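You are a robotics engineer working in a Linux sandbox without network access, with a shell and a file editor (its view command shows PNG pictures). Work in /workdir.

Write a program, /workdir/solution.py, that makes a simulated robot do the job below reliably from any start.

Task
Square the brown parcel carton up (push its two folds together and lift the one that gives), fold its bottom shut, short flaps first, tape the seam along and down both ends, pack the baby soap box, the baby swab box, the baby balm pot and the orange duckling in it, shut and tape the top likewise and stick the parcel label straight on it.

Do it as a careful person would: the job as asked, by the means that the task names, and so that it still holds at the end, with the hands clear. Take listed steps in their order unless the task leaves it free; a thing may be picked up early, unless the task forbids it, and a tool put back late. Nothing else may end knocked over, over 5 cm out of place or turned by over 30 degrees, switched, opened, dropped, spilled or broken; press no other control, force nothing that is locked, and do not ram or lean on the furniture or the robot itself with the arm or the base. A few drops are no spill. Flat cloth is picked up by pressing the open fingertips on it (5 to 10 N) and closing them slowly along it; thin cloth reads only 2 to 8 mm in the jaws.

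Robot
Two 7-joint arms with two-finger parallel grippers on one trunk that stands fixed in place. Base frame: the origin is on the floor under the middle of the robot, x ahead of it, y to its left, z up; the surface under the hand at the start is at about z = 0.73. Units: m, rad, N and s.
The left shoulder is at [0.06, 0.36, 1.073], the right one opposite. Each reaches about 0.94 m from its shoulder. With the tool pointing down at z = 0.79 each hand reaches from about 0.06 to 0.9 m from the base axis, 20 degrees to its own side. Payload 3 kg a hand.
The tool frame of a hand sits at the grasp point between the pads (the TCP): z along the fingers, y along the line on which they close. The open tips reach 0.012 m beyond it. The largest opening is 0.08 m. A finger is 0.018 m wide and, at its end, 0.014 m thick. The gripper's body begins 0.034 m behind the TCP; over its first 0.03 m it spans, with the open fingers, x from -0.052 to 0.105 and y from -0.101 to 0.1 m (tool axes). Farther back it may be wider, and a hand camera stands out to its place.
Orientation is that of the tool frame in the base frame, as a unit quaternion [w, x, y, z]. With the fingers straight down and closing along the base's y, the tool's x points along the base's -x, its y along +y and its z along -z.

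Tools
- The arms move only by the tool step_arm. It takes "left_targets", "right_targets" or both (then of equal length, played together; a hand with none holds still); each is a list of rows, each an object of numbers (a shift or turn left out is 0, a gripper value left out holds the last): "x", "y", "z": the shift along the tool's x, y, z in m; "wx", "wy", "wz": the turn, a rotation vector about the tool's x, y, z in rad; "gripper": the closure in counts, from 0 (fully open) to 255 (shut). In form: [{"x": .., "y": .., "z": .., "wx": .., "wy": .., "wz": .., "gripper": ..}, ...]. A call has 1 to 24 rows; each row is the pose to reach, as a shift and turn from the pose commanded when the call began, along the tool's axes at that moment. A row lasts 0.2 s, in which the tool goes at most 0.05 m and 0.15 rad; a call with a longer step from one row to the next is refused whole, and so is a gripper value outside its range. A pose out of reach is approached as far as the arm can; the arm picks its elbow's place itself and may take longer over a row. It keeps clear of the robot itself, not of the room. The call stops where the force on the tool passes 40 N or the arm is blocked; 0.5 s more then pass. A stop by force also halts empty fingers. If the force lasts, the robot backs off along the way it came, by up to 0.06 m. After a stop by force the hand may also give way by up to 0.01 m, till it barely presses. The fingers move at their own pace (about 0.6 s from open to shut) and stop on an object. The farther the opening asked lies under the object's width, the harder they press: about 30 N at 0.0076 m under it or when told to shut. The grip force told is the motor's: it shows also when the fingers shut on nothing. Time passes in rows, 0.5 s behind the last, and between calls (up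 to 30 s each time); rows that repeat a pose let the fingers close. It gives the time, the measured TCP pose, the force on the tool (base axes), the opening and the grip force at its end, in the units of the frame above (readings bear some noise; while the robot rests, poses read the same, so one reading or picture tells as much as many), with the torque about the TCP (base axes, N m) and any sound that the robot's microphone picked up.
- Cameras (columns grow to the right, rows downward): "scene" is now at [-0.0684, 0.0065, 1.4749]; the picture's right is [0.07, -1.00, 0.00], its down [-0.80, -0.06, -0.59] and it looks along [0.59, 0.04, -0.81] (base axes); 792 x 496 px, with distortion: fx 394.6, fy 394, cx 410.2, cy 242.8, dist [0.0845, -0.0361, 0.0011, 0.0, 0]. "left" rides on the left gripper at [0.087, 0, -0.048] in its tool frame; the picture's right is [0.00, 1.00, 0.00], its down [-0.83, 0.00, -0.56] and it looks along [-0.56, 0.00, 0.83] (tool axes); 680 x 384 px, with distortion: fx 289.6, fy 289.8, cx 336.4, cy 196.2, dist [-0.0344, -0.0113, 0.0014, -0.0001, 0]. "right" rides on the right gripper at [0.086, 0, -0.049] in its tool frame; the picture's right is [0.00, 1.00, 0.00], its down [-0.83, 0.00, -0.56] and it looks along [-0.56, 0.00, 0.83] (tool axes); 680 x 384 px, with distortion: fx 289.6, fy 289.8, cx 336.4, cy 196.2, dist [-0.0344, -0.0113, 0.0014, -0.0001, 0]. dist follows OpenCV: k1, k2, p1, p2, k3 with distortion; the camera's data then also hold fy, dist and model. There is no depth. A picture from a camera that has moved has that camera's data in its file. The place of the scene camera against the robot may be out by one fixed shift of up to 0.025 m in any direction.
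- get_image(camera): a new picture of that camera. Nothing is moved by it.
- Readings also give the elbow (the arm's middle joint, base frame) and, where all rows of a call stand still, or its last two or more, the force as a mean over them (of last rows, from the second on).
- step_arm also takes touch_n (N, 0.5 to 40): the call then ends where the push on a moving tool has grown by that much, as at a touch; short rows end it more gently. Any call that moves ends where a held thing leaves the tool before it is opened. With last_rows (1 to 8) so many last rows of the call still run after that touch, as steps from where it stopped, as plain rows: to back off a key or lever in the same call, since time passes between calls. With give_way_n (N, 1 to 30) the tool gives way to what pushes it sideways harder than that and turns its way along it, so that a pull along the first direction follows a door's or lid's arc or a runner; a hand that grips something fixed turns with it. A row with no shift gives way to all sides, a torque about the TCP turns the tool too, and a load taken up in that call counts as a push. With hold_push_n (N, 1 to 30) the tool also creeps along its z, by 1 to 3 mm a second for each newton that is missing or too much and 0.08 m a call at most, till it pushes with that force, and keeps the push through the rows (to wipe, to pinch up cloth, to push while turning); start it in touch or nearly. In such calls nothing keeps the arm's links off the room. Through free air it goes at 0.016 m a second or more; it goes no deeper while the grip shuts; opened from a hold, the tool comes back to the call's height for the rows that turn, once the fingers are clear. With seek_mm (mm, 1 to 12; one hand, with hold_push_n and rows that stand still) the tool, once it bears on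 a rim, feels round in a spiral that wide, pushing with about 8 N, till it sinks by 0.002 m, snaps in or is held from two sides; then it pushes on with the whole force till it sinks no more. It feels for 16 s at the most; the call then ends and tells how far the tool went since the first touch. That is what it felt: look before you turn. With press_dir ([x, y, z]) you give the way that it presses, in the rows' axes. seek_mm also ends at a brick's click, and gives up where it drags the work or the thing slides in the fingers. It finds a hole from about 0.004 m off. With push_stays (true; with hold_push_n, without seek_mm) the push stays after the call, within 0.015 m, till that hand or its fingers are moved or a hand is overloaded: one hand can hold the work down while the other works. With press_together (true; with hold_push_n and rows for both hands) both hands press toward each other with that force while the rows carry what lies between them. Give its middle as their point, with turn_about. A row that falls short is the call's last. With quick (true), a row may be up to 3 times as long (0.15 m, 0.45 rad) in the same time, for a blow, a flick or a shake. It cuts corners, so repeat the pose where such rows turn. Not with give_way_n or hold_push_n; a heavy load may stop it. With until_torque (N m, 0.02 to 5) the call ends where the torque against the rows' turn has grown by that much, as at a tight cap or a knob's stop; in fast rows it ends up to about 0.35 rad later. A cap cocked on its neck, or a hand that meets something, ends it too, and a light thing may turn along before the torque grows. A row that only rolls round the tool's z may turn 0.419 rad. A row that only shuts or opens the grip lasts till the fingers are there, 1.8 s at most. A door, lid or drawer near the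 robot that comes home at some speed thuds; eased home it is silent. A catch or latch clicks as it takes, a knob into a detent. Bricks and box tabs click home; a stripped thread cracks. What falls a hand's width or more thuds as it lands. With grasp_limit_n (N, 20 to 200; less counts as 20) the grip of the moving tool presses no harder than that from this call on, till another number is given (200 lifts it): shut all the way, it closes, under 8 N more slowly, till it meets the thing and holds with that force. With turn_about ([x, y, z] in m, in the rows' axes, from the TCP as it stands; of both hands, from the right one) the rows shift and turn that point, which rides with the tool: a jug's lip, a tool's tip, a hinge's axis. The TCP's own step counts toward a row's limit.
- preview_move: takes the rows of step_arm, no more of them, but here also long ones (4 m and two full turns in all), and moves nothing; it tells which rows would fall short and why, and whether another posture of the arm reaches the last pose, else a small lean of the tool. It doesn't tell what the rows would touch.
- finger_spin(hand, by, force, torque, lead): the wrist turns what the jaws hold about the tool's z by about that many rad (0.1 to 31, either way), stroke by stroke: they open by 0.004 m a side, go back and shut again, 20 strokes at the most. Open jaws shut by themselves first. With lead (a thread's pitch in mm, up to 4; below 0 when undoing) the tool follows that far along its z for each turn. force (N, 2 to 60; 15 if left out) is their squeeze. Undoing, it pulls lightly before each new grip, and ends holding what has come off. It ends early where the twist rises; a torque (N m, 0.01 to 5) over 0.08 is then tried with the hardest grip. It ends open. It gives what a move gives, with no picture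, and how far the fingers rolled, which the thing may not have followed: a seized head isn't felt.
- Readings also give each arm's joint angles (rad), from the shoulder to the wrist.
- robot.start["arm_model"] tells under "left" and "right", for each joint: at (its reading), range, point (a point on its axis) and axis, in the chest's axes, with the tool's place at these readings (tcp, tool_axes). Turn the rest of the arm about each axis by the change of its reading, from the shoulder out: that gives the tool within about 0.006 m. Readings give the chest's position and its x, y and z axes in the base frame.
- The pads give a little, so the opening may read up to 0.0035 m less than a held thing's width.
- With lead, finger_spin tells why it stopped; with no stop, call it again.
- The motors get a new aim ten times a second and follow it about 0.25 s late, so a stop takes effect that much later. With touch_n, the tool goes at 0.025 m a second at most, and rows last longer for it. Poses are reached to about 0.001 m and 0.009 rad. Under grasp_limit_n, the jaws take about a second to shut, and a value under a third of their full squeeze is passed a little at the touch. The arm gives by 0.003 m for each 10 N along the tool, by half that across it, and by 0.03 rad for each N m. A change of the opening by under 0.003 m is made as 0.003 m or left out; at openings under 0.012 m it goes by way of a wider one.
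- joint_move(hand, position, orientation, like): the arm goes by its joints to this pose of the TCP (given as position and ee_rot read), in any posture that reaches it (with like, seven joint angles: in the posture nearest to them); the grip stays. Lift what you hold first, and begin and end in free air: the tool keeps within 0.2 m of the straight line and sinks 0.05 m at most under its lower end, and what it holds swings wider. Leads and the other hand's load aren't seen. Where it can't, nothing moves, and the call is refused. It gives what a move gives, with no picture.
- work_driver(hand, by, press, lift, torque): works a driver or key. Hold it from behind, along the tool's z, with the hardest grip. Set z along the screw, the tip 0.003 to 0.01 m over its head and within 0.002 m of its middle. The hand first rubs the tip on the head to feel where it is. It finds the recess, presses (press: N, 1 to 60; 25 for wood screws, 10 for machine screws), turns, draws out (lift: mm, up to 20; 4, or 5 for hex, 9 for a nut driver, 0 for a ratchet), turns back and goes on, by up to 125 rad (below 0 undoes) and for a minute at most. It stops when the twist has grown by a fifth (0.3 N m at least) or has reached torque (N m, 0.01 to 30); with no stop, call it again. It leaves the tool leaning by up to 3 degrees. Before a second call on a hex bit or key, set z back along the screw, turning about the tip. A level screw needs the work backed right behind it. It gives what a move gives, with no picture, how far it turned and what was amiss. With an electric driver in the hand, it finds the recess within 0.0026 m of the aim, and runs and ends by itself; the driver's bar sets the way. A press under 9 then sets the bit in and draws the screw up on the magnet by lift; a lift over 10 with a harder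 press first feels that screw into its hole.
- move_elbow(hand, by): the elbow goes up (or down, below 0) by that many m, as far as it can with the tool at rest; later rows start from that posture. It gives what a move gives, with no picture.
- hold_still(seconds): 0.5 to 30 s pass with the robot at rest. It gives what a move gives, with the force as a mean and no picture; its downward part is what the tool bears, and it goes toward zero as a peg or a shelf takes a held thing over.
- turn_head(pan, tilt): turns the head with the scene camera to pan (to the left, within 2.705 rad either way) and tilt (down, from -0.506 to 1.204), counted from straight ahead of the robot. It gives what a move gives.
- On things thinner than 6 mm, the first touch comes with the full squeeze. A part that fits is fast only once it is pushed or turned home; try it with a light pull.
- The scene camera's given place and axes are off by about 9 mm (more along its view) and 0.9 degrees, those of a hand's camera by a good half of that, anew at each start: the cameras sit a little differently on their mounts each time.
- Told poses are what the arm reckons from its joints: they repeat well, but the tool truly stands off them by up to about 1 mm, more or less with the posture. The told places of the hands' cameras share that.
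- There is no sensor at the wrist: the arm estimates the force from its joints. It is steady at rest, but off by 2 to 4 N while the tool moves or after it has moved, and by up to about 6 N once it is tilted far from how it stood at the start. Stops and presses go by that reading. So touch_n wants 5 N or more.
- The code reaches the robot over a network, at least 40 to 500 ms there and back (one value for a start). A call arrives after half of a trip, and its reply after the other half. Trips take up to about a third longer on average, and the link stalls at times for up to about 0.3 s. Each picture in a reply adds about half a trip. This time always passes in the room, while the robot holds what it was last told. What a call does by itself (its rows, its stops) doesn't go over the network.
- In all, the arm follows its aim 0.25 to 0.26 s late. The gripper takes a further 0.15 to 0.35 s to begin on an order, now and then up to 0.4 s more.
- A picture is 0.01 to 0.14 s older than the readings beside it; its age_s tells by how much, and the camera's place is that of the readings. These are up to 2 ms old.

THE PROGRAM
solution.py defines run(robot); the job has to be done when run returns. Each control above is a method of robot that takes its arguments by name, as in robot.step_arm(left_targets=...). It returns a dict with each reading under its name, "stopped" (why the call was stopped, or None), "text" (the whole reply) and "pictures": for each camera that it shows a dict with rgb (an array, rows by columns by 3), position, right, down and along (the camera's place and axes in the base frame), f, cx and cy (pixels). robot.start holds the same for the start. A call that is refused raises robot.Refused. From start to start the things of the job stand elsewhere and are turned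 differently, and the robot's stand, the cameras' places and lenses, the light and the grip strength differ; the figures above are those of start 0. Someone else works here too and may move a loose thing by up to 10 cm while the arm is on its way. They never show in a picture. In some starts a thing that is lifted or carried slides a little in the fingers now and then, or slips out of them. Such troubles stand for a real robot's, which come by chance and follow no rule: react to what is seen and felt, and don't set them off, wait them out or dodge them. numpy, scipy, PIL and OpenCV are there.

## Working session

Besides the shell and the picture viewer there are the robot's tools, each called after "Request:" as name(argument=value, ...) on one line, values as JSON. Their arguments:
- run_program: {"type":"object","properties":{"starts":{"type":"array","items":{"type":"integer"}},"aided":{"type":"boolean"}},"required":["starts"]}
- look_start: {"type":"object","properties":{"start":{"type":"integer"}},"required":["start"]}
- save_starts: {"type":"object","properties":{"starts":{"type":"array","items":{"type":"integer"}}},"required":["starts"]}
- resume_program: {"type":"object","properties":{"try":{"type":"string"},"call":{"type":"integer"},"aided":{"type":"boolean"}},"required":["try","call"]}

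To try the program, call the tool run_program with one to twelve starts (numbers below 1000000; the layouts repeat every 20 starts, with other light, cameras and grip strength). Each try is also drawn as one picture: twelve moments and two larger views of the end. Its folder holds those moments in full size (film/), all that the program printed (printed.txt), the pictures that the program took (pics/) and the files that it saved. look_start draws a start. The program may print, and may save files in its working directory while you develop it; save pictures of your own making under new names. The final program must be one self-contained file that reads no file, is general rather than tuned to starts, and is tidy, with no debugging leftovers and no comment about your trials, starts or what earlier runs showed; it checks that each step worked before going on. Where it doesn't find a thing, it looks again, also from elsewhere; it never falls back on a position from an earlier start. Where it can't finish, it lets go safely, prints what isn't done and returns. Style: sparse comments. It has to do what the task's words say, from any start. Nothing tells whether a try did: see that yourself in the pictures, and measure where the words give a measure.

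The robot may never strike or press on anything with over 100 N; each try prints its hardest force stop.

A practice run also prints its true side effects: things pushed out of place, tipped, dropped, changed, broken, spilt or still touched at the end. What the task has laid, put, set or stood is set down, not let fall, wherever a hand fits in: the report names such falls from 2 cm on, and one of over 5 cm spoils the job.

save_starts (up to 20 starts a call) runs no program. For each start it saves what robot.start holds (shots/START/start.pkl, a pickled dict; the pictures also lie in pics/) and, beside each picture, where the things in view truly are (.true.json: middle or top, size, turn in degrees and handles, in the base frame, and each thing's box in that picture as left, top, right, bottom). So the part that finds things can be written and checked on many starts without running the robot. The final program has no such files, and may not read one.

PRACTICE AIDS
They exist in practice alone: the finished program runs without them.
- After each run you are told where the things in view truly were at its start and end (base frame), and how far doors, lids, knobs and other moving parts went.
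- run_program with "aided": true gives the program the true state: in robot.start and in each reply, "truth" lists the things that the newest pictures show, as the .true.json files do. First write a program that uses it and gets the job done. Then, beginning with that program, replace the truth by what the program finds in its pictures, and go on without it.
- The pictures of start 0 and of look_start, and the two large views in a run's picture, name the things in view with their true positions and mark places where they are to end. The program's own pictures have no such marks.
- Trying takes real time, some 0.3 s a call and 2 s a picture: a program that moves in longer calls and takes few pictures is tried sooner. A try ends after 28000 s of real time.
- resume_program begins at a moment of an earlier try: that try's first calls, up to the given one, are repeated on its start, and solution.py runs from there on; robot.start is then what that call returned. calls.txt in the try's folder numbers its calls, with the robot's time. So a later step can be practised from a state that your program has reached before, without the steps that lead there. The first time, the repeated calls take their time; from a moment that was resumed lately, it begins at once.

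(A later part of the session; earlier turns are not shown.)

Request:
run_program(starts=[260,261,262,263,264,265,266,267,268,269])

```text
start 260: the program ran to its end; ended at 1500 s after 688 calls; force stops 0; side effects: none; picture: runs/136_start260/film.png
truly, at the start (base frame, m): brown parcel carton middle [0.424, -0.065, 0.732], turned -23.0 degrees; baby soap box middle [0.461, 0.292, 0.754], turned -127.0 degrees; brown parcel carton inside top [0.404, -0.111, 0.808], turned -23.0 degrees; baby swab box middle [0.33, 0.246, 0.759], turned -117.0 degrees; baby balm pot middle [0.386, 0.338, 0.758], turned 149.0 degrees; orange duckling middle [0.405, 0.2, 0.761], turned 79.0 degrees; parcel label middle [0.627, 0.282, 0.805], turned -103.0 degrees; label feeder middle [0.652, 0.276, 0.767], turned -103.0 degrees; brown parcel carton back wall middle [0.562, -0.124, 0.741], turned to 178.0 degrees (shut 90.0, open 0.0); brown parcel carton back bottom flap middle [0.525, -0.21, 0.741], turned to 0.0 degrees (shut 90.0, open 0.0); brown parcel carton right top flap middle [0.625, -0.053, 0.734], turned to -0.0 degrees (shut 90.0, open 0.0); brown parcel carton back top flap middle [0.599, -0.038, 0.741], turned to 0.0 degrees (shut 90.0, open 0.0); gift board middle [0.396, 0.267, 0.734], turned 149.0 degrees; parcel leaflet middle [0.878, -0.044, 0.863], turned -81.0 degrees; blue tape gun middle [0.422, -0.377, 0.759], turned 1.0 degrees; brown parcel carton front bottom flap middle [0.387, -0.151, 0.732], turned to 0.0 degrees (shut 90.0, open 0.0)
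truly, at the end (base frame, m): brown parcel carton middle [0.441, -0.229, 0.787], turned 165.0 degrees; parcel label middle [0.473, -0.129, 0.845], turned -105.0 degrees; blue tape gun middle [0.423, -0.376, 0.759], turned 1.0 degrees
truly, parts that move: brown parcel carton back wall turns from 90 (shut) to 0 (open) degrees: 178 at the start, 45 to 178 on the way, 90.3 at the end; brown parcel carton back bottom flap turns from 90 (shut) to 0 (open) degrees: 0 at the start, -24.7 to 90.3 on the way, 90 at the end; brown parcel carton right top flap turns from 90 (shut) to 0 (open) degrees: -0 at the start, -80.7 to 113.3 on the way, 89.9 at the end; brown parcel carton back top flap turns from 90 (shut) to 0 (open) degrees: 0 at the start, -79.8 to 90.3 on the way, 90.2 at the end; brown parcel carton front bottom flap turns from 90 (shut) to 0 (open) degrees: 0 at the start, 0 to 90.3 on the way, 90 at the end; brown parcel carton left bottom flap turns from 90 (shut) to 0 (open) degrees: 0 at the start, 0 to 113.2 on the way, 89.7 at the end; brown parcel carton right bottom flap turns from 90 (shut) to 0 (open) degrees: -0 at the start, -0.1 to 114.5 on the way, 89.7 at the end; brown parcel carton left wall turns from 90 (shut) to 0 (open) degrees: 2 at the start, 2 to 135 on the way, 89.7 at the end
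The parcel is packed, taped and labelled.

start 261: the program ran to its end; ended at 1725 s after 748 calls; force stops 0; side effects: none; picture: runs/136_start261/film.png
truly, at the start (base frame, m): brown parcel carton middle [0.42, -0.332, 0.732], turned -24.0 degrees; baby soap box middle [0.4, 0.111, 0.754], turned -51.0 degrees; brown parcel carton inside top [0.4, -0.378, 0.808], turned -24.0 degrees; baby swab box middle [0.413, -0.027, 0.759], turned -41.0 degrees; baby balm pot middle [0.337, 0.049, 0.758], turned -135.0 degrees; orange duckling middle [0.475, 0.035, 0.761], turned 155.0 degrees; parcel label middle [0.617, 0.084, 0.805], turned -96.0 degrees; label feeder middle [0.642, 0.081, 0.767], turned -96.0 degrees; blue tape gun middle [0.422, -0.579, 0.759], turned -1.0 degrees; brown parcel carton back bottom flap middle [0.52, -0.479, 0.741], turned to 0.0 degrees (shut 90.0, open 0.0); brown parcel carton front bottom flap middle [0.382, -0.418, 0.732], turned to 0.0 degrees (shut 90.0, open 0.0); brown parcel carton left bottom flap middle [0.357, -0.402, 0.738], turned to 0.0 degrees (shut 90.0, open 0.0); gift board middle [0.408, 0.042, 0.734], turned -135.0 degrees; brown parcel carton back wall middle [0.558, -0.393, 0.741], turned to 178.0 degrees (shut 90.0, open 0.0); brown parcel carton left wall middle [0.393, -0.32, 0.738], turned to 2.0 degrees (shut 90.0, open 0.0); brown parcel carton back top flap middle [0.595, -0.307, 0.741], turned to 0.0 degrees (shut 90.0, open 0.0)
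truly, at the end (base frame, m): brown parcel carton middle [0.445, -0.314, 0.788], turned 165.0 degrees; parcel label middle [0.468, -0.21, 0.845], turned -106.0 degrees; blue tape gun middle [0.422, -0.578, 0.759], turned -1.0 degrees; brown parcel carton front top flap middle [0.455, -0.277, 0.843], turned to 90.1 degrees (shut 90.0, open 0.0)
truly, parts that move: brown parcel carton back bottom flap turns from 90 (shut) to 0 (open) degrees: 0 at the start, -24.1 to 90.3 on the way, 89.9 at the end; brown parcel carton front bottom flap turns from 90 (shut) to 0 (open) degrees: 0 at the start, -0.1 to 90.3 on the way, 89.9 at the end; brown parcel carton left bottom flap turns from 90 (shut) to 0 (open) degrees: 0 at the start, 0 to 111.2 on the way, 89.7 at the end; brown parcel carton back wall turns from 90 (shut) to 0 (open) degrees: 178 at the start, 45 to 178 on the way, 90.2 at the end; brown parcel carton left wall turns from 90 (shut) to 0 (open) degrees: 2 at the start, 2 to 135 on the way, 89.8 at the end; brown parcel carton back top flap turns from 90 (shut) to 0 (open) degrees: 0 at the start, -79.6 to 90.3 on the way, 90.2 at the end; brown parcel carton front top flap turns from 90 (shut) to 0 (open) degrees: 0 at the start, -79 to 90.3 on the way, 90.1 at the end; brown parcel carton left top flap turns from 90 (shut) to 0 (open) degrees: 0 at the start, -79.9 to 110.2 on the way, 89.9 at the end
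The parcel is packed, taped and labelled.

start 262: the program ran to its end; ended at 2010 s after 820 calls; force stops 0; side effects: none; picture: runs/136_start262/film.png
truly, at the start (base frame, m): brown parcel carton middle [0.546, -0.271, 0.732], turned 28.0 degrees; baby soap box middle [0.502, 0.198, 0.754], turned 25.0 degrees; brown parcel carton inside top [0.57, -0.315, 0.808], turned 28.0 degrees; baby swab box middle [0.639, 0.177, 0.759], turned 35.0 degrees; baby balm pot middle [0.547, 0.122, 0.758], turned -59.0 degrees; orange duckling middle [0.594, 0.253, 0.761], turned -129.0 degrees; parcel label middle [0.81, 0.045, 0.805], turned -84.0 degrees; brown parcel carton left wall middle [0.52, -0.286, 0.738], turned to 2.0 degrees (shut 90.0, open 0.0); brown parcel carton left bottom flap middle [0.562, -0.365, 0.738], turned to 0.0 degrees (shut 90.0, open 0.0); brown parcel carton front bottom flap middle [0.591, -0.354, 0.732], turned to 0.0 degrees (shut 90.0, open 0.0); brown parcel carton left top flap middle [0.477, -0.206, 0.738], turned to 0.0 degrees (shut 90.0, open 0.0); brown parcel carton front top flap middle [0.502, -0.189, 0.732], turned to 0.0 degrees (shut 90.0, open 0.0); gift board middle [0.572, 0.189, 0.734], turned -59.0 degrees; brown parcel carton back wall middle [0.678, -0.201, 0.741], turned to 178.0 degrees (shut 90.0, open 0.0); brown parcel carton back bottom flap middle [0.723, -0.283, 0.741], turned to 0.0 degrees (shut 90.0, open 0.0); brown parcel carton back top flap middle [0.634, -0.118, 0.741], turned to 0.0 degrees (shut 90.0, open 0.0)
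truly, at the end (base frame, m): brown parcel carton middle [0.454, -0.23, 0.787], turned 165.0 degrees; parcel label middle [0.48, -0.128, 0.845], turned -105.0 degrees; blue tape gun middle [0.585, -0.584, 0.759], turned -1.0 degrees
truly, parts that move: brown parcel carton left wall turns from 90 (shut) to 0 (open) degrees: 2 at the start, 2 to 135 on the way, 89.6 at the end; brown parcel carton left bottom flap turns from 90 (shut) to 0 (open) degrees: 0 at the start, 0 to 113.2 on the way, 89.7 at the end; brown parcel carton front bottom flap turns from 90 (shut) to 0 (open) degrees: 0 at the start, -0.1 to 90.3 on the way, 90 at the end; brown parcel carton left top flap turns from 90 (shut) to 0 (open) degrees: 0 at the start, -80.5 to 111.7 on the way, 89.8 at the end; brown parcel carton front top flap turns from 90 (shut) to 0 (open) degrees: 0 at the start, -80 to 90.3 on the way, 90 at the end; brown parcel carton back wall turns from 90 (shut) to 0 (open) degrees: 178 at the start, 45 to 178 on the way, 90.4 at the end; brown parcel carton back bottom flap turns from 90 (shut) to 0 (open) degrees: 0 at the start, -25.5 to 90.3 on the way, 90 at the end; brown parcel carton back top flap turns from 90 (shut) to 0 (open) degrees: 0 at the start, -79.3 to 90.3 on the way, 90.1 at the end
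While trying to tape the top: stopped in row 7 (right hand): the held thing left the tool; the commanded pose is now the measured one
While trying to tape the top: stopped in row 10 (right hand): the held thing left the tool; the commanded pose is now the measured one
While trying to tape the top: stopped in row 15 (right hand): the held thing left the tool; the commanded pose is now the measured one
The parcel is packed, taped and labelled.

start 263: the program ran to its end; ended at 1429 s after 702 calls; force stops 0; side effects: none; picture: runs/136_start263/film.png
truly, at the start (base frame, m): brown parcel carton middle [0.449, -0.151, 0.732], turned 6.0 degrees; baby soap box middle [0.328, 0.264, 0.754], turned 49.0 degrees; brown parcel carton inside top [0.454, -0.201, 0.808], turned 6.0 degrees; baby swab box middle [0.462, 0.3, 0.759], turned 59.0 degrees; baby balm pot middle [0.4, 0.213, 0.758], turned -35.0 degrees; orange duckling middle [0.39, 0.351, 0.761], turned -105.0 degrees; parcel label middle [0.613, 0.196, 0.805], turned -104.0 degrees; brown parcel carton back wall middle [0.599, -0.137, 0.741], turned to 178.0 degrees (shut 90.0, open 0.0); brown parcel carton back bottom flap middle [0.608, -0.23, 0.741], turned to 0.0 degrees (shut 90.0, open 0.0); brown parcel carton back top flap middle [0.589, -0.043, 0.741], turned to 0.0 degrees (shut 90.0, open 0.0); brown parcel carton right top flap middle [0.62, -0.044, 0.734], turned to -0.0 degrees (shut 90.0, open 0.0); parcel leaflet middle [0.829, -0.249, 0.863], turned -98.0 degrees; brown parcel carton front bottom flap middle [0.459, -0.245, 0.732], turned to 0.0 degrees (shut 90.0, open 0.0); brown parcel carton left wall middle [0.419, -0.154, 0.738], turned to 2.0 degrees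 (shut 90.0, open 0.0); brown parcel carton left bottom flap middle [0.428, -0.244, 0.738], turned to 0.0 degrees (shut 90.0, open 0.0); label feeder middle [0.639, 0.19, 0.767], turned -104.0 degrees
truly, at the end (base frame, m): brown parcel carton middle [0.442, -0.23, 0.787], turned 165.0 degrees; parcel label middle [0.472, -0.128, 0.845], turned -106.0 degrees; blue tape gun middle [0.418, -0.458, 0.759], turned -6.0 degrees; gift board middle [0.395, 0.284, 0.734], turned -35.0 degrees
truly, parts that move: brown parcel carton back wall turns from 90 (shut) to 0 (open) degrees: 178 at the start, 45 to 178 on the way, 90.5 at the end; brown parcel carton back bottom flap turns from 90 (shut) to 0 (open) degrees: 0 at the start, -25.1 to 90.3 on the way, 90 at the end; brown parcel carton back top flap turns from 90 (shut) to 0 (open) degrees: 0 at the start, -80.2 to 90.3 on the way, 90.2 at the end; brown parcel carton right top flap turns from 90 (shut) to 0 (open) degrees: -0 at the start, -80.6 to 112.2 on the way, 89.9 at the end; brown parcel carton front bottom flap turns from 90 (shut) to 0 (open) degrees: 0 at the start, -0.9 to 90.3 on the way, 90 at the end; brown parcel carton left wall turns from 90 (shut) to 0 (open) degrees: 2 at the start, 2 to 135 on the way, 89.5 at the end; brown parcel carton left bottom flap turns from 90 (shut) to 0 (open) degrees: 0 at the start, 0 to 112.4 on the way, 89.7 at the end; brown parcel carton left top flap turns from 90 (shut) to 0 (open) degrees: 0 at the start, -80.7 to 112.9 on the way, 89.8 at the end
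While trying to turn the carton over: the carton has been moved
The parcel is packed, taped and labelled.

start 264: the program ran to its end; ended at 1388 s after 668 calls; force stops 0; side effects: none; picture: runs/136_start264/film.png
truly, at the start (base frame, m): brown parcel carton middle [0.494, -0.246, 0.732], turned 9.0 degrees; baby soap box middle [0.547, 0.275, 0.754], turned -97.0 degrees; brown parcel carton inside top [0.502, -0.295, 0.808], turned 9.0 degrees; baby swab box middle [0.457, 0.17, 0.759], turned -87.0 degrees; baby balm pot middle [0.459, 0.277, 0.758], turned 179.0 degrees; orange duckling middle [0.545, 0.168, 0.761], turned 109.0 degrees; parcel label middle [0.697, 0.198, 0.805], turned -92.0 degrees; brown parcel carton left wall middle [0.465, -0.251, 0.738], turned to 2.0 degrees (shut 90.0, open 0.0); brown parcel carton left bottom flap middle [0.479, -0.34, 0.738], turned to 0.0 degrees (shut 90.0, open 0.0); brown parcel carton front bottom flap middle [0.51, -0.339, 0.732], turned to 0.0 degrees (shut 90.0, open 0.0); brown parcel carton left top flap middle [0.45, -0.162, 0.738], turned to 0.0 degrees (shut 90.0, open 0.0); brown parcel carton front top flap middle [0.479, -0.154, 0.732], turned to 0.0 degrees (shut 90.0, open 0.0); gift board middle [0.503, 0.221, 0.734], turned 179.0 degrees; brown parcel carton back wall middle [0.642, -0.222, 0.741], turned to 178.0 degrees (shut 90.0, open 0.0); brown parcel carton back bottom flap middle [0.658, -0.315, 0.741], turned to 0.0 degrees (shut 90.0, open 0.0); brown parcel carton back top flap middle [0.627, -0.129, 0.741], turned to 0.0 degrees (shut 90.0, open 0.0)
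truly, at the end (base frame, m): brown parcel carton middle [0.448, -0.231, 0.787], turned 165.0 degrees; parcel label middle [0.474, -0.129, 0.845], turned -106.0 degrees; blue tape gun middle [0.541, -0.476, 0.759], turned 0.0 degrees
truly, parts that move: brown parcel carton left wall turns from 90 (shut) to 0 (open) degrees: 2 at the start, 2 to 135 on the way, 88.9 at the end; brown parcel carton left bottom flap turns from 90 (shut) to 0 (open) degrees: 0 at the start, 0 to 112.2 on the way, 89.7 at the end; brown parcel carton front bottom flap turns from 90 (shut) to 0 (open) degrees: 0 at the start, -0.4 to 90.3 on the way, 90 at the end; brown parcel carton left top flap turns from 90 (shut) to 0 (open) degrees: 0 at the start, -79.8 to 110.1 on the way, 89.9 at the end; brown parcel carton front top flap turns from 90 (shut) to 0 (open) degrees: 0 at the start, -78.6 to 90.3 on the way, 90.2 at the end; brown parcel carton back wall turns from 90 (shut) to 0 (open) degrees: 178 at the start, 45 to 178 on the way, 91.1 at the end; brown parcel carton back bottom flap turns from 90 (shut) to 0 (open) degrees: 0 at the start, -17.7 to 90.3 on the way, 90 at the end; brown parcel carton back top flap turns from 90 (shut) to 0 (open) degrees: 0 at the start, -79.4 to 90.3 on the way, 90.2 at the end
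While trying to stick the label on: the carton has been moved
The parcel is packed, taped and labelled.

start 265: the program ran to its end; ended at 1454 s after 689 calls; force stops 0; side effects: none; picture: runs/136_start265/film.png
truly, at the start (base frame, m): brown parcel carton middle [0.363, -0.131, 0.732], turned 0.0 degrees; baby soap box middle [0.385, 0.268, 0.754], turned -38.0 degrees; brown parcel carton inside top [0.363, -0.18, 0.808], turned 0.0 degrees; baby swab box middle [0.43, 0.137, 0.759], turned -28.0 degrees; baby balm pot middle [0.339, 0.194, 0.758], turned -122.0 degrees; orange duckling middle [0.476, 0.212, 0.761], turned 168.0 degrees; parcel label middle [0.613, 0.176, 0.805], turned -76.0 degrees; brown parcel carton back bottom flap middle [0.513, -0.225, 0.741], turned to 0.0 degrees (shut 90.0, open 0.0); brown parcel carton back wall middle [0.513, -0.131, 0.741], turned to 178.0 degrees (shut 90.0, open 0.0); label feeder middle [0.638, 0.182, 0.767], turned -76.0 degrees; gift board middle [0.409, 0.203, 0.734], turned -122.0 degrees; brown parcel carton front bottom flap middle [0.363, -0.224, 0.732], turned to 0.0 degrees (shut 90.0, open 0.0); brown parcel carton left bottom flap middle [0.333, -0.22, 0.738], turned to 0.0 degrees (shut 90.0, open 0.0); brown parcel carton back top flap middle [0.513, -0.037, 0.741], turned to 0.0 degrees (shut 90.0, open 0.0); blue tape gun middle [0.435, -0.472, 0.759], turned -11.0 degrees; brown parcel carton left wall middle [0.333, -0.13, 0.738], turned to 2.0 degrees (shut 90.0, open 0.0)
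truly, at the end (base frame, m): brown parcel carton middle [0.44, -0.23, 0.787], turned 165.0 degrees; parcel label middle [0.475, -0.129, 0.845], turned -105.0 degrees; blue tape gun middle [0.435, -0.472, 0.759], turned -11.0 degrees
truly, parts that move: brown parcel carton back bottom flap turns from 90 (shut) to 0 (open) degrees: 0 at the start, -16.1 to 90.3 on the way, 90 at the end; brown parcel carton back wall turns from 90 (shut) to 0 (open) degrees: 178 at the start, 45 to 178 on the way, 90.3 at the end; brown parcel carton front bottom flap turns from 90 (shut) to 0 (open) degrees: 0 at the start, -0.1 to 90.3 on the way, 90 at the end; brown parcel carton left bottom flap turns from 90 (shut) to 0 (open) degrees: 0 at the start, 0 to 113.7 on the way, 89.7 at the end; brown parcel carton back top flap turns from 90 (shut) to 0 (open) degrees: 0 at the start, -79.9 to 90.3 on the way, 90.2 at the end; brown parcel carton left wall turns from 90 (shut) to 0 (open) degrees: 2 at the start, 2 to 135 on the way, 89.7 at the end; brown parcel carton front top flap turns from 90 (shut) to 0 (open) degrees: 0 at the start, -79.3 to 90.3 on the way, 90.2 at the end; brown parcel carton left top flap turns from 90 (shut) to 0 (open) degrees: 0 at the start, -80.7 to 114 on the way, 89.9 at the end
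While trying to pack the baby swab box: the baby swab box has been moved
The parcel is packed, taped and labelled.

start 266: the program ran to its end; ended at 1546 s after 681 calls; force stops 0; side effects: none; picture: runs/136_start266/film.png
truly, at the start (base frame, m): brown parcel carton middle [0.532, -0.016, 0.732], turned -10.0 degrees; baby soap box middle [0.502, 0.373, 0.754], turned -58.0 degrees; brown parcel carton inside top [0.523, -0.065, 0.808], turned -10.0 degrees; baby swab box middle [0.499, 0.234, 0.759], turned -48.0 degrees; baby balm pot middle [0.433, 0.318, 0.758], turned -142.0 degrees; orange duckling middle [0.569, 0.289, 0.761], turned 148.0 degrees; parcel label middle [0.717, 0.199, 0.805], turned -74.0 degrees; gift board middle [0.503, 0.303, 0.734], turned -142.0 degrees; label feeder middle [0.742, 0.206, 0.767], turned -74.0 degrees; brown parcel carton back bottom flap middle [0.662, -0.136, 0.741], turned to 0.0 degrees (shut 90.0, open 0.0); brown parcel carton back wall middle [0.679, -0.043, 0.741], turned to 178.0 degrees (shut 90.0, open 0.0); brown parcel carton front bottom flap middle [0.515, -0.108, 0.732], turned to 0.0 degrees (shut 90.0, open 0.0); brown parcel carton left bottom flap middle [0.486, -0.099, 0.738], turned to 0.0 degrees (shut 90.0, open 0.0); brown parcel carton front top flap middle [0.549, 0.076, 0.732], turned to 0.0 degrees (shut 90.0, open 0.0); brown parcel carton left top flap middle [0.518, 0.078, 0.738], turned to 0.0 degrees (shut 90.0, open 0.0); brown parcel carton left wall middle [0.502, -0.011, 0.738], turned to 2.0 degrees (shut 90.0, open 0.0)
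truly, at the end (base frame, m): brown parcel carton middle [0.441, -0.23, 0.787], turned 165.0 degrees; parcel label middle [0.472, -0.129, 0.845], turned -105.0 degrees; gift board middle [0.503, 0.303, 0.734], turned -142.0 degrees; blue tape gun middle [0.571, -0.416, 0.759], turned -22.0 degrees
truly, parts that move: brown parcel carton back bottom flap turns from 90 (shut) to 0 (open) degrees: 0 at the start, -15.7 to 90.3 on the way, 90 at the end; brown parcel carton back wall turns from 90 (shut) to 0 (open) degrees: 178 at the start, 45 to 178 on the way, 90.4 at the end; brown parcel carton front bottom flap turns from 90 (shut) to 0 (open) degrees: 0 at the start, -1.5 to 90.3 on the way, 90 at the end; brown parcel carton left bottom flap turns from 90 (shut) to 0 (open) degrees: 0 at the start, 0 to 114.8 on the way, 89.7 at the end; brown parcel carton front top flap turns from 90 (shut) to 0 (open) degrees: 0 at the start, -80.3 to 90.3 on the way, 90.2 at the end; brown parcel carton left top flap turns from 90 (shut) to 0 (open) degrees: 0 at the start, -80.7 to 114.2 on the way, 89.9 at the end; brown parcel carton left wall turns from 90 (shut) to 0 (open) degrees: 2 at the start, 2 to 135 on the way, 89.6 at the end; brown parcel carton back top flap turns from 90 (shut) to 0 (open) degrees: 0 at the start, -79.3 to 90.3 on the way, 90.2 at the end
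The parcel is packed, taped and labelled.

start 267: the program ran to its end; ended at 1589 s after 702 calls; force stops 0; side effects: none; picture: runs/136_start267/film.png
truly, at the start (base frame, m): brown parcel carton middle [0.432, -0.179, 0.732], turned 21.0 degrees; baby soap box middle [0.371, 0.173, 0.754], turned 33.0 degrees; brown parcel carton inside top [0.45, -0.225, 0.808], turned 21.0 degrees; baby swab box middle [0.509, 0.172, 0.759], turned 43.0 degrees; baby balm pot middle [0.426, 0.105, 0.758], turned -51.0 degrees; orange duckling middle [0.454, 0.24, 0.761], turned -121.0 degrees; parcel label middle [0.726, 0.147, 0.805], turned -113.0 degrees; brown parcel carton back bottom flap middle [0.606, -0.213, 0.741], turned to 0.0 degrees (shut 90.0, open 0.0); label feeder middle [0.75, 0.136, 0.767], turned -113.0 degrees; brown parcel carton front bottom flap middle [0.466, -0.267, 0.732], turned to 0.0 degrees (shut 90.0, open 0.0); brown parcel carton left bottom flap middle [0.436, -0.274, 0.738], turned to 0.0 degrees (shut 90.0, open 0.0); brown parcel carton back wall middle [0.572, -0.125, 0.741], turned to 178.0 degrees (shut 90.0, open 0.0); brown parcel carton left wall middle [0.404, -0.19, 0.738], turned to 2.0 degrees (shut 90.0, open 0.0); gift board middle [0.441, 0.174, 0.734], turned -51.0 degrees; blue tape gun middle [0.497, -0.474, 0.759], turned 18.0 degrees; brown parcel carton back top flap middle [0.539, -0.038, 0.741], turned to 0.0 degrees (shut 90.0, open 0.0)
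truly, at the end (base frame, m): brown parcel carton middle [0.448, -0.231, 0.787], turned 165.0 degrees; parcel label middle [0.475, -0.129, 0.845], turned -105.0 degrees; blue tape gun middle [0.498, -0.472, 0.759], turned 18.0 degrees
truly, parts that move: brown parcel carton back bottom flap turns from 90 (shut) to 0 (open) degrees: 0 at the start, -24 to 90.3 on the way, 90 at the end; brown parcel carton front bottom flap turns from 90 (shut) to 0 (open) degrees: 0 at the start, 0 to 90.3 on the way, 90 at the end; brown parcel carton left bottom flap turns from 90 (shut) to 0 (open) degrees: 0 at the start, 0 to 112.8 on the way, 89.7 at the end; brown parcel carton back wall turns from 90 (shut) to 0 (open) degrees: 178 at the start, 45 to 178 on the way, 90.8 at the end; brown parcel carton left wall turns from 90 (shut) to 0 (open) degrees: 2 at the start, 2 to 135 on the way, 89.2 at the end; brown parcel carton back top flap turns from 90 (shut) to 0 (open) degrees: 0 at the start, -80.4 to 90.3 on the way, 90.2 at the end; brown parcel carton right top flap turns from 90 (shut) to 0 (open) degrees: -0 at the start, -81 to 113.7 on the way, 89.9 at the end; brown parcel carton left top flap turns from 90 (shut) to 0 (open) degrees: 0 at the start, -79.6 to 111 on the way, 89.9 at the end
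While trying to pack the baby balm pot: the carton has been moved
The parcel is packed, taped and labelled.

start 268: the program ran to its end; ended at 1534 s after 666 calls; force stops 0; side effects: none; picture: runs/136_start268/film.png
truly, at the start (base frame, m): brown parcel carton middle [0.467, -0.281, 0.732], turned -15.0 degrees; baby soap box middle [0.479, 0.072, 0.754], turned 152.0 degrees; brown parcel carton inside top [0.454, -0.329, 0.808], turned -15.0 degrees; baby swab box middle [0.413, 0.193, 0.759], turned 162.0 degrees; baby balm pot middle [0.512, 0.153, 0.758], turned 68.0 degrees; orange duckling middle [0.38, 0.112, 0.761], turned -2.0 degrees; parcel label middle [0.717, 0.096, 0.805], turned -85.0 degrees; blue tape gun middle [0.504, -0.521, 0.759], turned -26.0 degrees; gift board middle [0.444, 0.132, 0.734], turned 68.0 degrees; brown parcel carton back bottom flap middle [0.587, -0.411, 0.741], turned to 0.0 degrees (shut 90.0, open 0.0); brown parcel carton front bottom flap middle [0.442, -0.372, 0.732], turned to 0.0 degrees (shut 90.0, open 0.0); brown parcel carton left bottom flap middle [0.414, -0.36, 0.738], turned to 0.0 degrees (shut 90.0, open 0.0); label feeder middle [0.743, 0.098, 0.767], turned -85.0 degrees; brown parcel carton back wall middle [0.611, -0.321, 0.741], turned to 178.0 degrees (shut 90.0, open 0.0); brown parcel carton left wall middle [0.438, -0.273, 0.738], turned to 2.0 degrees (shut 90.0, open 0.0); brown parcel carton back top flap middle [0.636, -0.23, 0.741], turned to 0.0 degrees (shut 90.0, open 0.0)
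truly, at the end (base frame, m): brown parcel carton middle [0.448, -0.231, 0.787], turned 165.0 degrees; parcel label middle [0.47, -0.126, 0.845], turned -105.0 degrees; blue tape gun middle [0.504, -0.521, 0.759], turned -26.0 degrees
truly, parts that move: brown parcel carton back bottom flap turns from 90 (shut) to 0 (open) degrees: 0 at the start, -24.3 to 90.3 on the way, 90 at the end; brown parcel carton front bottom flap turns from 90 (shut) to 0 (open) degrees: 0 at the start, -0.8 to 90.3 on the way, 90 at the end; brown parcel carton left bottom flap turns from 90 (shut) to 0 (open) degrees: 0 at the start, 0 to 112.5 on the way, 89.7 at the end; brown parcel carton back wall turns from 90 (shut) to 0 (open) degrees: 178 at the start, 45 to 178 on the way, 90.8 at the end; brown parcel carton left wall turns from 90 (shut) to 0 (open) degrees: 2 at the start, 2 to 135 on the way, 89.2 at the end; brown parcel carton back top flap turns from 90 (shut) to 0 (open) degrees: 0 at the start, -79.6 to 90.3 on the way, 90.2 at the end; brown parcel carton left top flap turns from 90 (shut) to 0 (open) degrees: 0 at the start, -80 to 109.2 on the way, 89.9 at the end; brown parcel carton front top flap turns from 90 (shut) to 0 (open) degrees: 0 at the start, -79.4 to 90.3 on the way, 90.1 at the end
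The parcel is packed, taped and labelled.

start 269: the program ran to its end; ended at 994 s after 423 calls; force stops 0; side effects: none; picture: runs/136_start269/film.png
truly, at the start (base frame, m): brown parcel carton middle [0.401, -0.064, 0.732], turned -32.0 degrees; baby soap box middle [0.337, 0.271, 0.754], turned 4.0 degrees; brown parcel carton inside top [0.375, -0.106, 0.808], turned -32.0 degrees; baby swab box middle [0.457, 0.201, 0.759], turned 14.0 degrees; baby balm pot middle [0.351, 0.184, 0.758], turned -80.0 degrees; orange duckling middle [0.442, 0.288, 0.761], turned -150.0 degrees; parcel label middle [0.589, 0.231, 0.805], turned -87.0 degrees; label feeder middle [0.615, 0.233, 0.767], turned -87.0 degrees; brown parcel carton back wall middle [0.529, -0.142, 0.741], turned to 178.0 degrees (shut 90.0, open 0.0); brown parcel carton back bottom flap middle [0.48, -0.222, 0.741], turned to 0.0 degrees (shut 90.0, open 0.0); brown parcel carton back top flap middle [0.578, -0.062, 0.741], turned to 0.0 degrees (shut 90.0, open 0.0); gift board middle [0.398, 0.237, 0.734], turned -80.0 degrees; brown parcel carton front bottom flap middle [0.352, -0.144, 0.732], turned to 0.0 degrees (shut 90.0, open 0.0); brown parcel carton left wall middle [0.375, -0.048, 0.738], turned to 2.0 degrees (shut 90.0, open 0.0); brown parcel carton left bottom flap middle [0.328, -0.125, 0.738], turned to 0.0 degrees (shut 90.0, open 0.0); blue tape gun middle [0.446, -0.416, 0.759], turned 10.0 degrees
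truly, at the end (base frame, m): brown parcel carton middle [0.457, -0.09, 0.861], turned -150.0 degrees; baby soap box middle [0.337, 0.271, 0.754], turned 4.0 degrees; brown parcel carton inside top [0.496, -0.157, 0.911], turned -150.0 degrees; baby swab box middle [0.457, 0.201, 0.759], turned 14.0 degrees; baby balm pot middle [0.351, 0.184, 0.758], turned -80.0 degrees; orange duckling middle [0.442, 0.288, 0.761], turned -150.0 degrees; parcel label middle [0.589, 0.231, 0.805], turned -87.0 degrees
truly, parts that move: brown parcel carton back wall turns from 90 (shut) to 0 (open) degrees: 178 at the start, 45 to 178 on the way, 90 at the end; brown parcel carton back bottom flap turns from 90 (shut) to 0 (open) degrees: 0 at the start, -13.6 to 90.5 on the way, 90.5 at the end; brown parcel carton back top flap turns from 90 (shut) to 0 (open) degrees: 0 at the start, -0.4 to 1.9 on the way, 1.3 at the end; brown parcel carton front bottom flap turns from 90 (shut) to 0 (open) degrees: 0 at the start, -0.9 to 90.5 on the way, 90.5 at the end; brown parcel carton left wall turns from 90 (shut) to 0 (open) degrees: 2 at the start, 2 to 135 on the way, 90 at the end; brown parcel carton left bottom flap turns from 90 (shut) to 0 (open) degrees: 0 at the start, 0 to 114.3 on the way, 91.8 at the end; brown parcel carton left top flap turns from 90 (shut) to 0 (open) degrees: 0 at the start, -1.5 to 0 on the way, -1.3 at the end; brown parcel carton front top flap turns from 90 (shut) to 0 (open) degrees: 0 at the start, -0.4 to 2 on the way, 0.5 at the end
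While trying to tape the bottom: stopped in row 24 (right hand): the held thing left the tool; the commanded pose is now the measured one
While trying to tape the bottom: the tape gun is not to be found
While trying to tape the bottom: the tape gun is not to be found
While trying to tape the bottom: the tape gun is not to be found
While trying to tape the bottom: the tape gun is not to be found
While trying to tape the bottom: the tape gun is not to be found
Not done: tape the bottom; turn the carton over; open the top; pack the baby soap box; pack the baby swab box; pack the baby balm pot; pack the orange duckling; fold the top shut; tape the top; stick the label on; put the tape gun back
```

View /workdir/runs/136_start269/film.png

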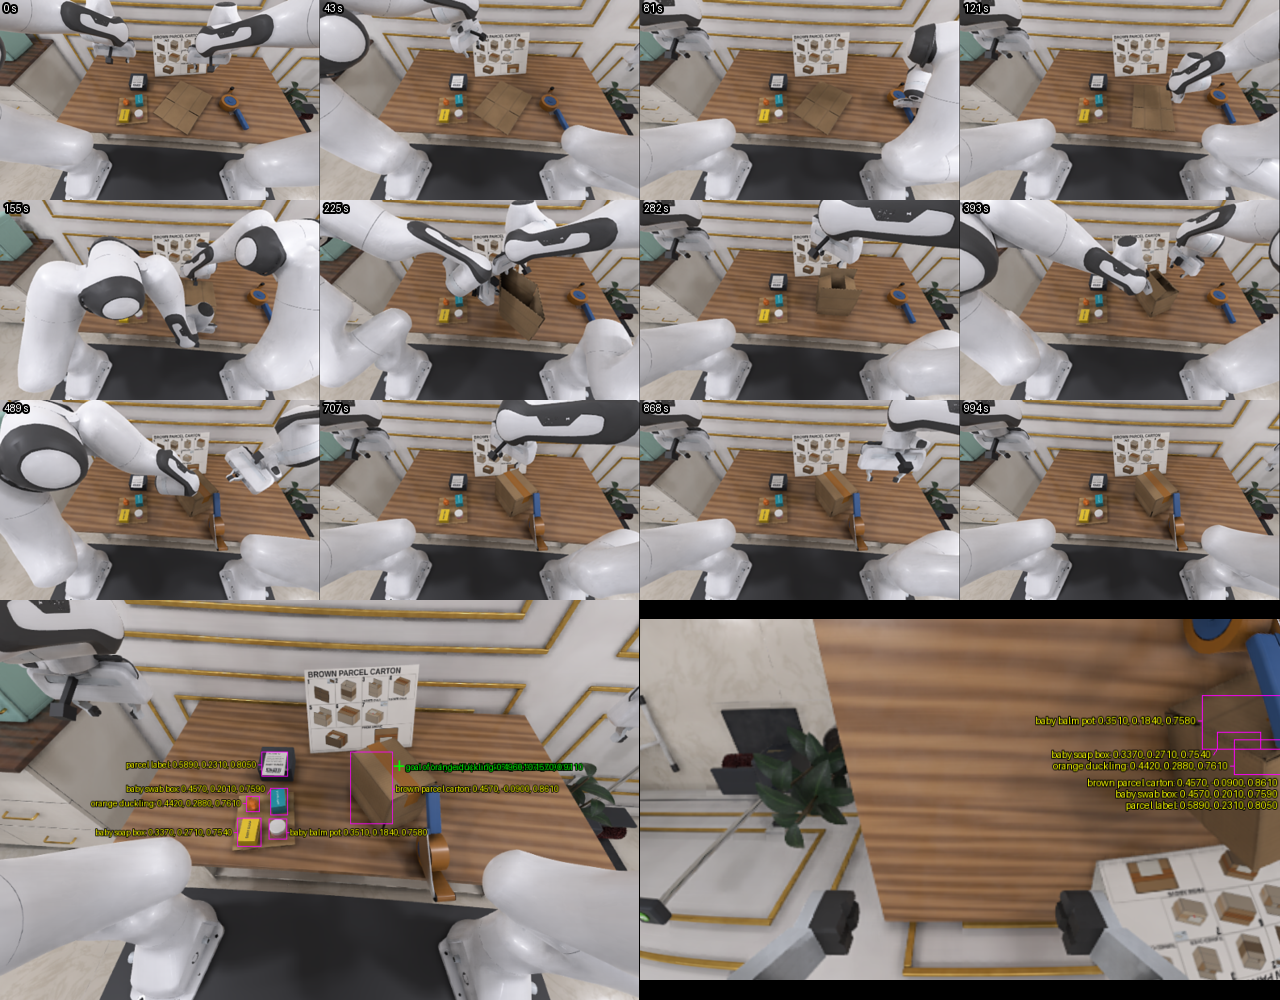

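```bash
cd /workdir && ls runs/136_start269 runs/136_start269/film | head -40; ls runs/136_start269/pics | grep png | sed -n 1,200p | tr '\n' ' '; sed -n 185,240p runs/136_start269/calls.txt | cut -c1-200
```

```text
runs/136_start269:
calls.txt
film
film.png
pics
printed.txt
solution.py

runs/136_start269/film:
00_0s.png
01_43s.png
02_81s.png
03_121s.png
04_155s.png
05_225s.png
06_282s.png
07_393s.png
08_489s.png
09_707s.png
10_868s.png
11_994s.png
000_left.png 000_right.png 000_scene.png 006_right.png 008_right.png 011_right.png 013_right.png 015_right.png 018_right.png 022_left.png 024_left.png 026_left.png 029_left.png 031_left.png 034_left.png 039_right.png 044_right.png 059_right.png 065_right.png 070_right.png 075_left.png 076_right.png 087_right.png 092_right.png 099_left.png 100_right.png 120_right.png 124_right.png 129_right.png 155_right.png 158_right.png 162_left.png 163_right.png 173_right.png 176_right.png 180_left.png 181_right.png 203_right.png 205_right.png 210_left.png 211_right.png 220_right.png 223_right.png 227_left.png 228_right.png 239_right.png 241_right.png 244_right.png 249_right.png 255_left.png 282_right.png 284_right.png 287_right.png 291_right.png 293_right.png 295_right.png 297_right.png 299_right.png 301_right.png 303_right.png 307_right.png 310_right.png 312_right.png 314_right.png 316_right.png 318_right.png 323_right.png 325_right.png 328_right.png 331_right.png 333_right.png 335_right.png 337_right.png 339_right.png 342_right.png 344_right.png 347_right.png 349_right.png 351_right.png 353_right.png 355_right.png 357_right.png 361_right.png 364_right.png 367_right.png 370_right.png 372_right.png 374_right.png 376_right.png 378_right.png 380_right.png 382_right.png 385_right.png 387_right.png 389_right.png 391_right.png 393_right.png 395_right.png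 399_right.png 401_right.png 404_right.png 408_right.png 410_right.png 412_right.png 414_right.png 416_right.png 418_right.png 420_right.png 423_right.png 425_right.png 427_right.png 429_right.png 431_right.png 433_right.png 437_right.png 439_right.png 442_right.png 445_right.png 448_right.png 450_right.png 452_right.png 454_right.png 456_right.png 458_right.png 461_right.png 463_right.png 465_right.png 467_right.png 469_right.png 471_right.png 185 366.1 s joint_move
186 366.1 s get_image
187 371.8 s joint_move
188 371.9 s get_image
189 378.0 s joint_move
190 380.9 s joint_move
191 381.8 s step_arm
192 381.9 s get_image
193 382.0 s get_image
194 383.5 s step_arm
195 384.6 s step_arm
196 390.0 s step_arm
197 391.4 s step_arm
198 393.3 s step_arm
199 394.5 s step_arm
200 397.2 s joint_move
201 398.4 s step_arm
202 399.6 s joint_move
203 399.7 s get_image
204 405.4 s joint_move
205 405.4 s get_image
206 409.3 s joint_move
207 410.5 s step_arm
208 410.5 s get_image
209 411.9 s step_arm
210 414.5 s joint_move
211 416.4 s step_arm
212 416.5 s get_image
213 418.5 s step_arm
214 420.3 s step_arm
215 423.0 s step_arm
216 427.1 s joint_move
217 428.2 s step_arm
218 428.2 s get_image
219 431.1 s step_arm
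220 436.2 s step_arm
221 438.1 s step_arm
222 442.9 s step_arm
223 446.3 s step_arm
224 447.6 s step_arm
225 452.2 s step_arm
226 453.5 s step_arm
227 455.5 s step_arm
228 457.8 s step_arm
229 460.2 s step_arm
230 462.6 s step_arm
231 467.9 s step_arm
232 473.1 s step_arm
233 477.9 s step_arm
234 483.2 s step_arm
235 489.0 s step_arm
236 490.1 s hold_still
237 493.0 s step_arm
238 496.0 s joint_move
239 498.3 s joint_move
240 501.2 s joint_move
```

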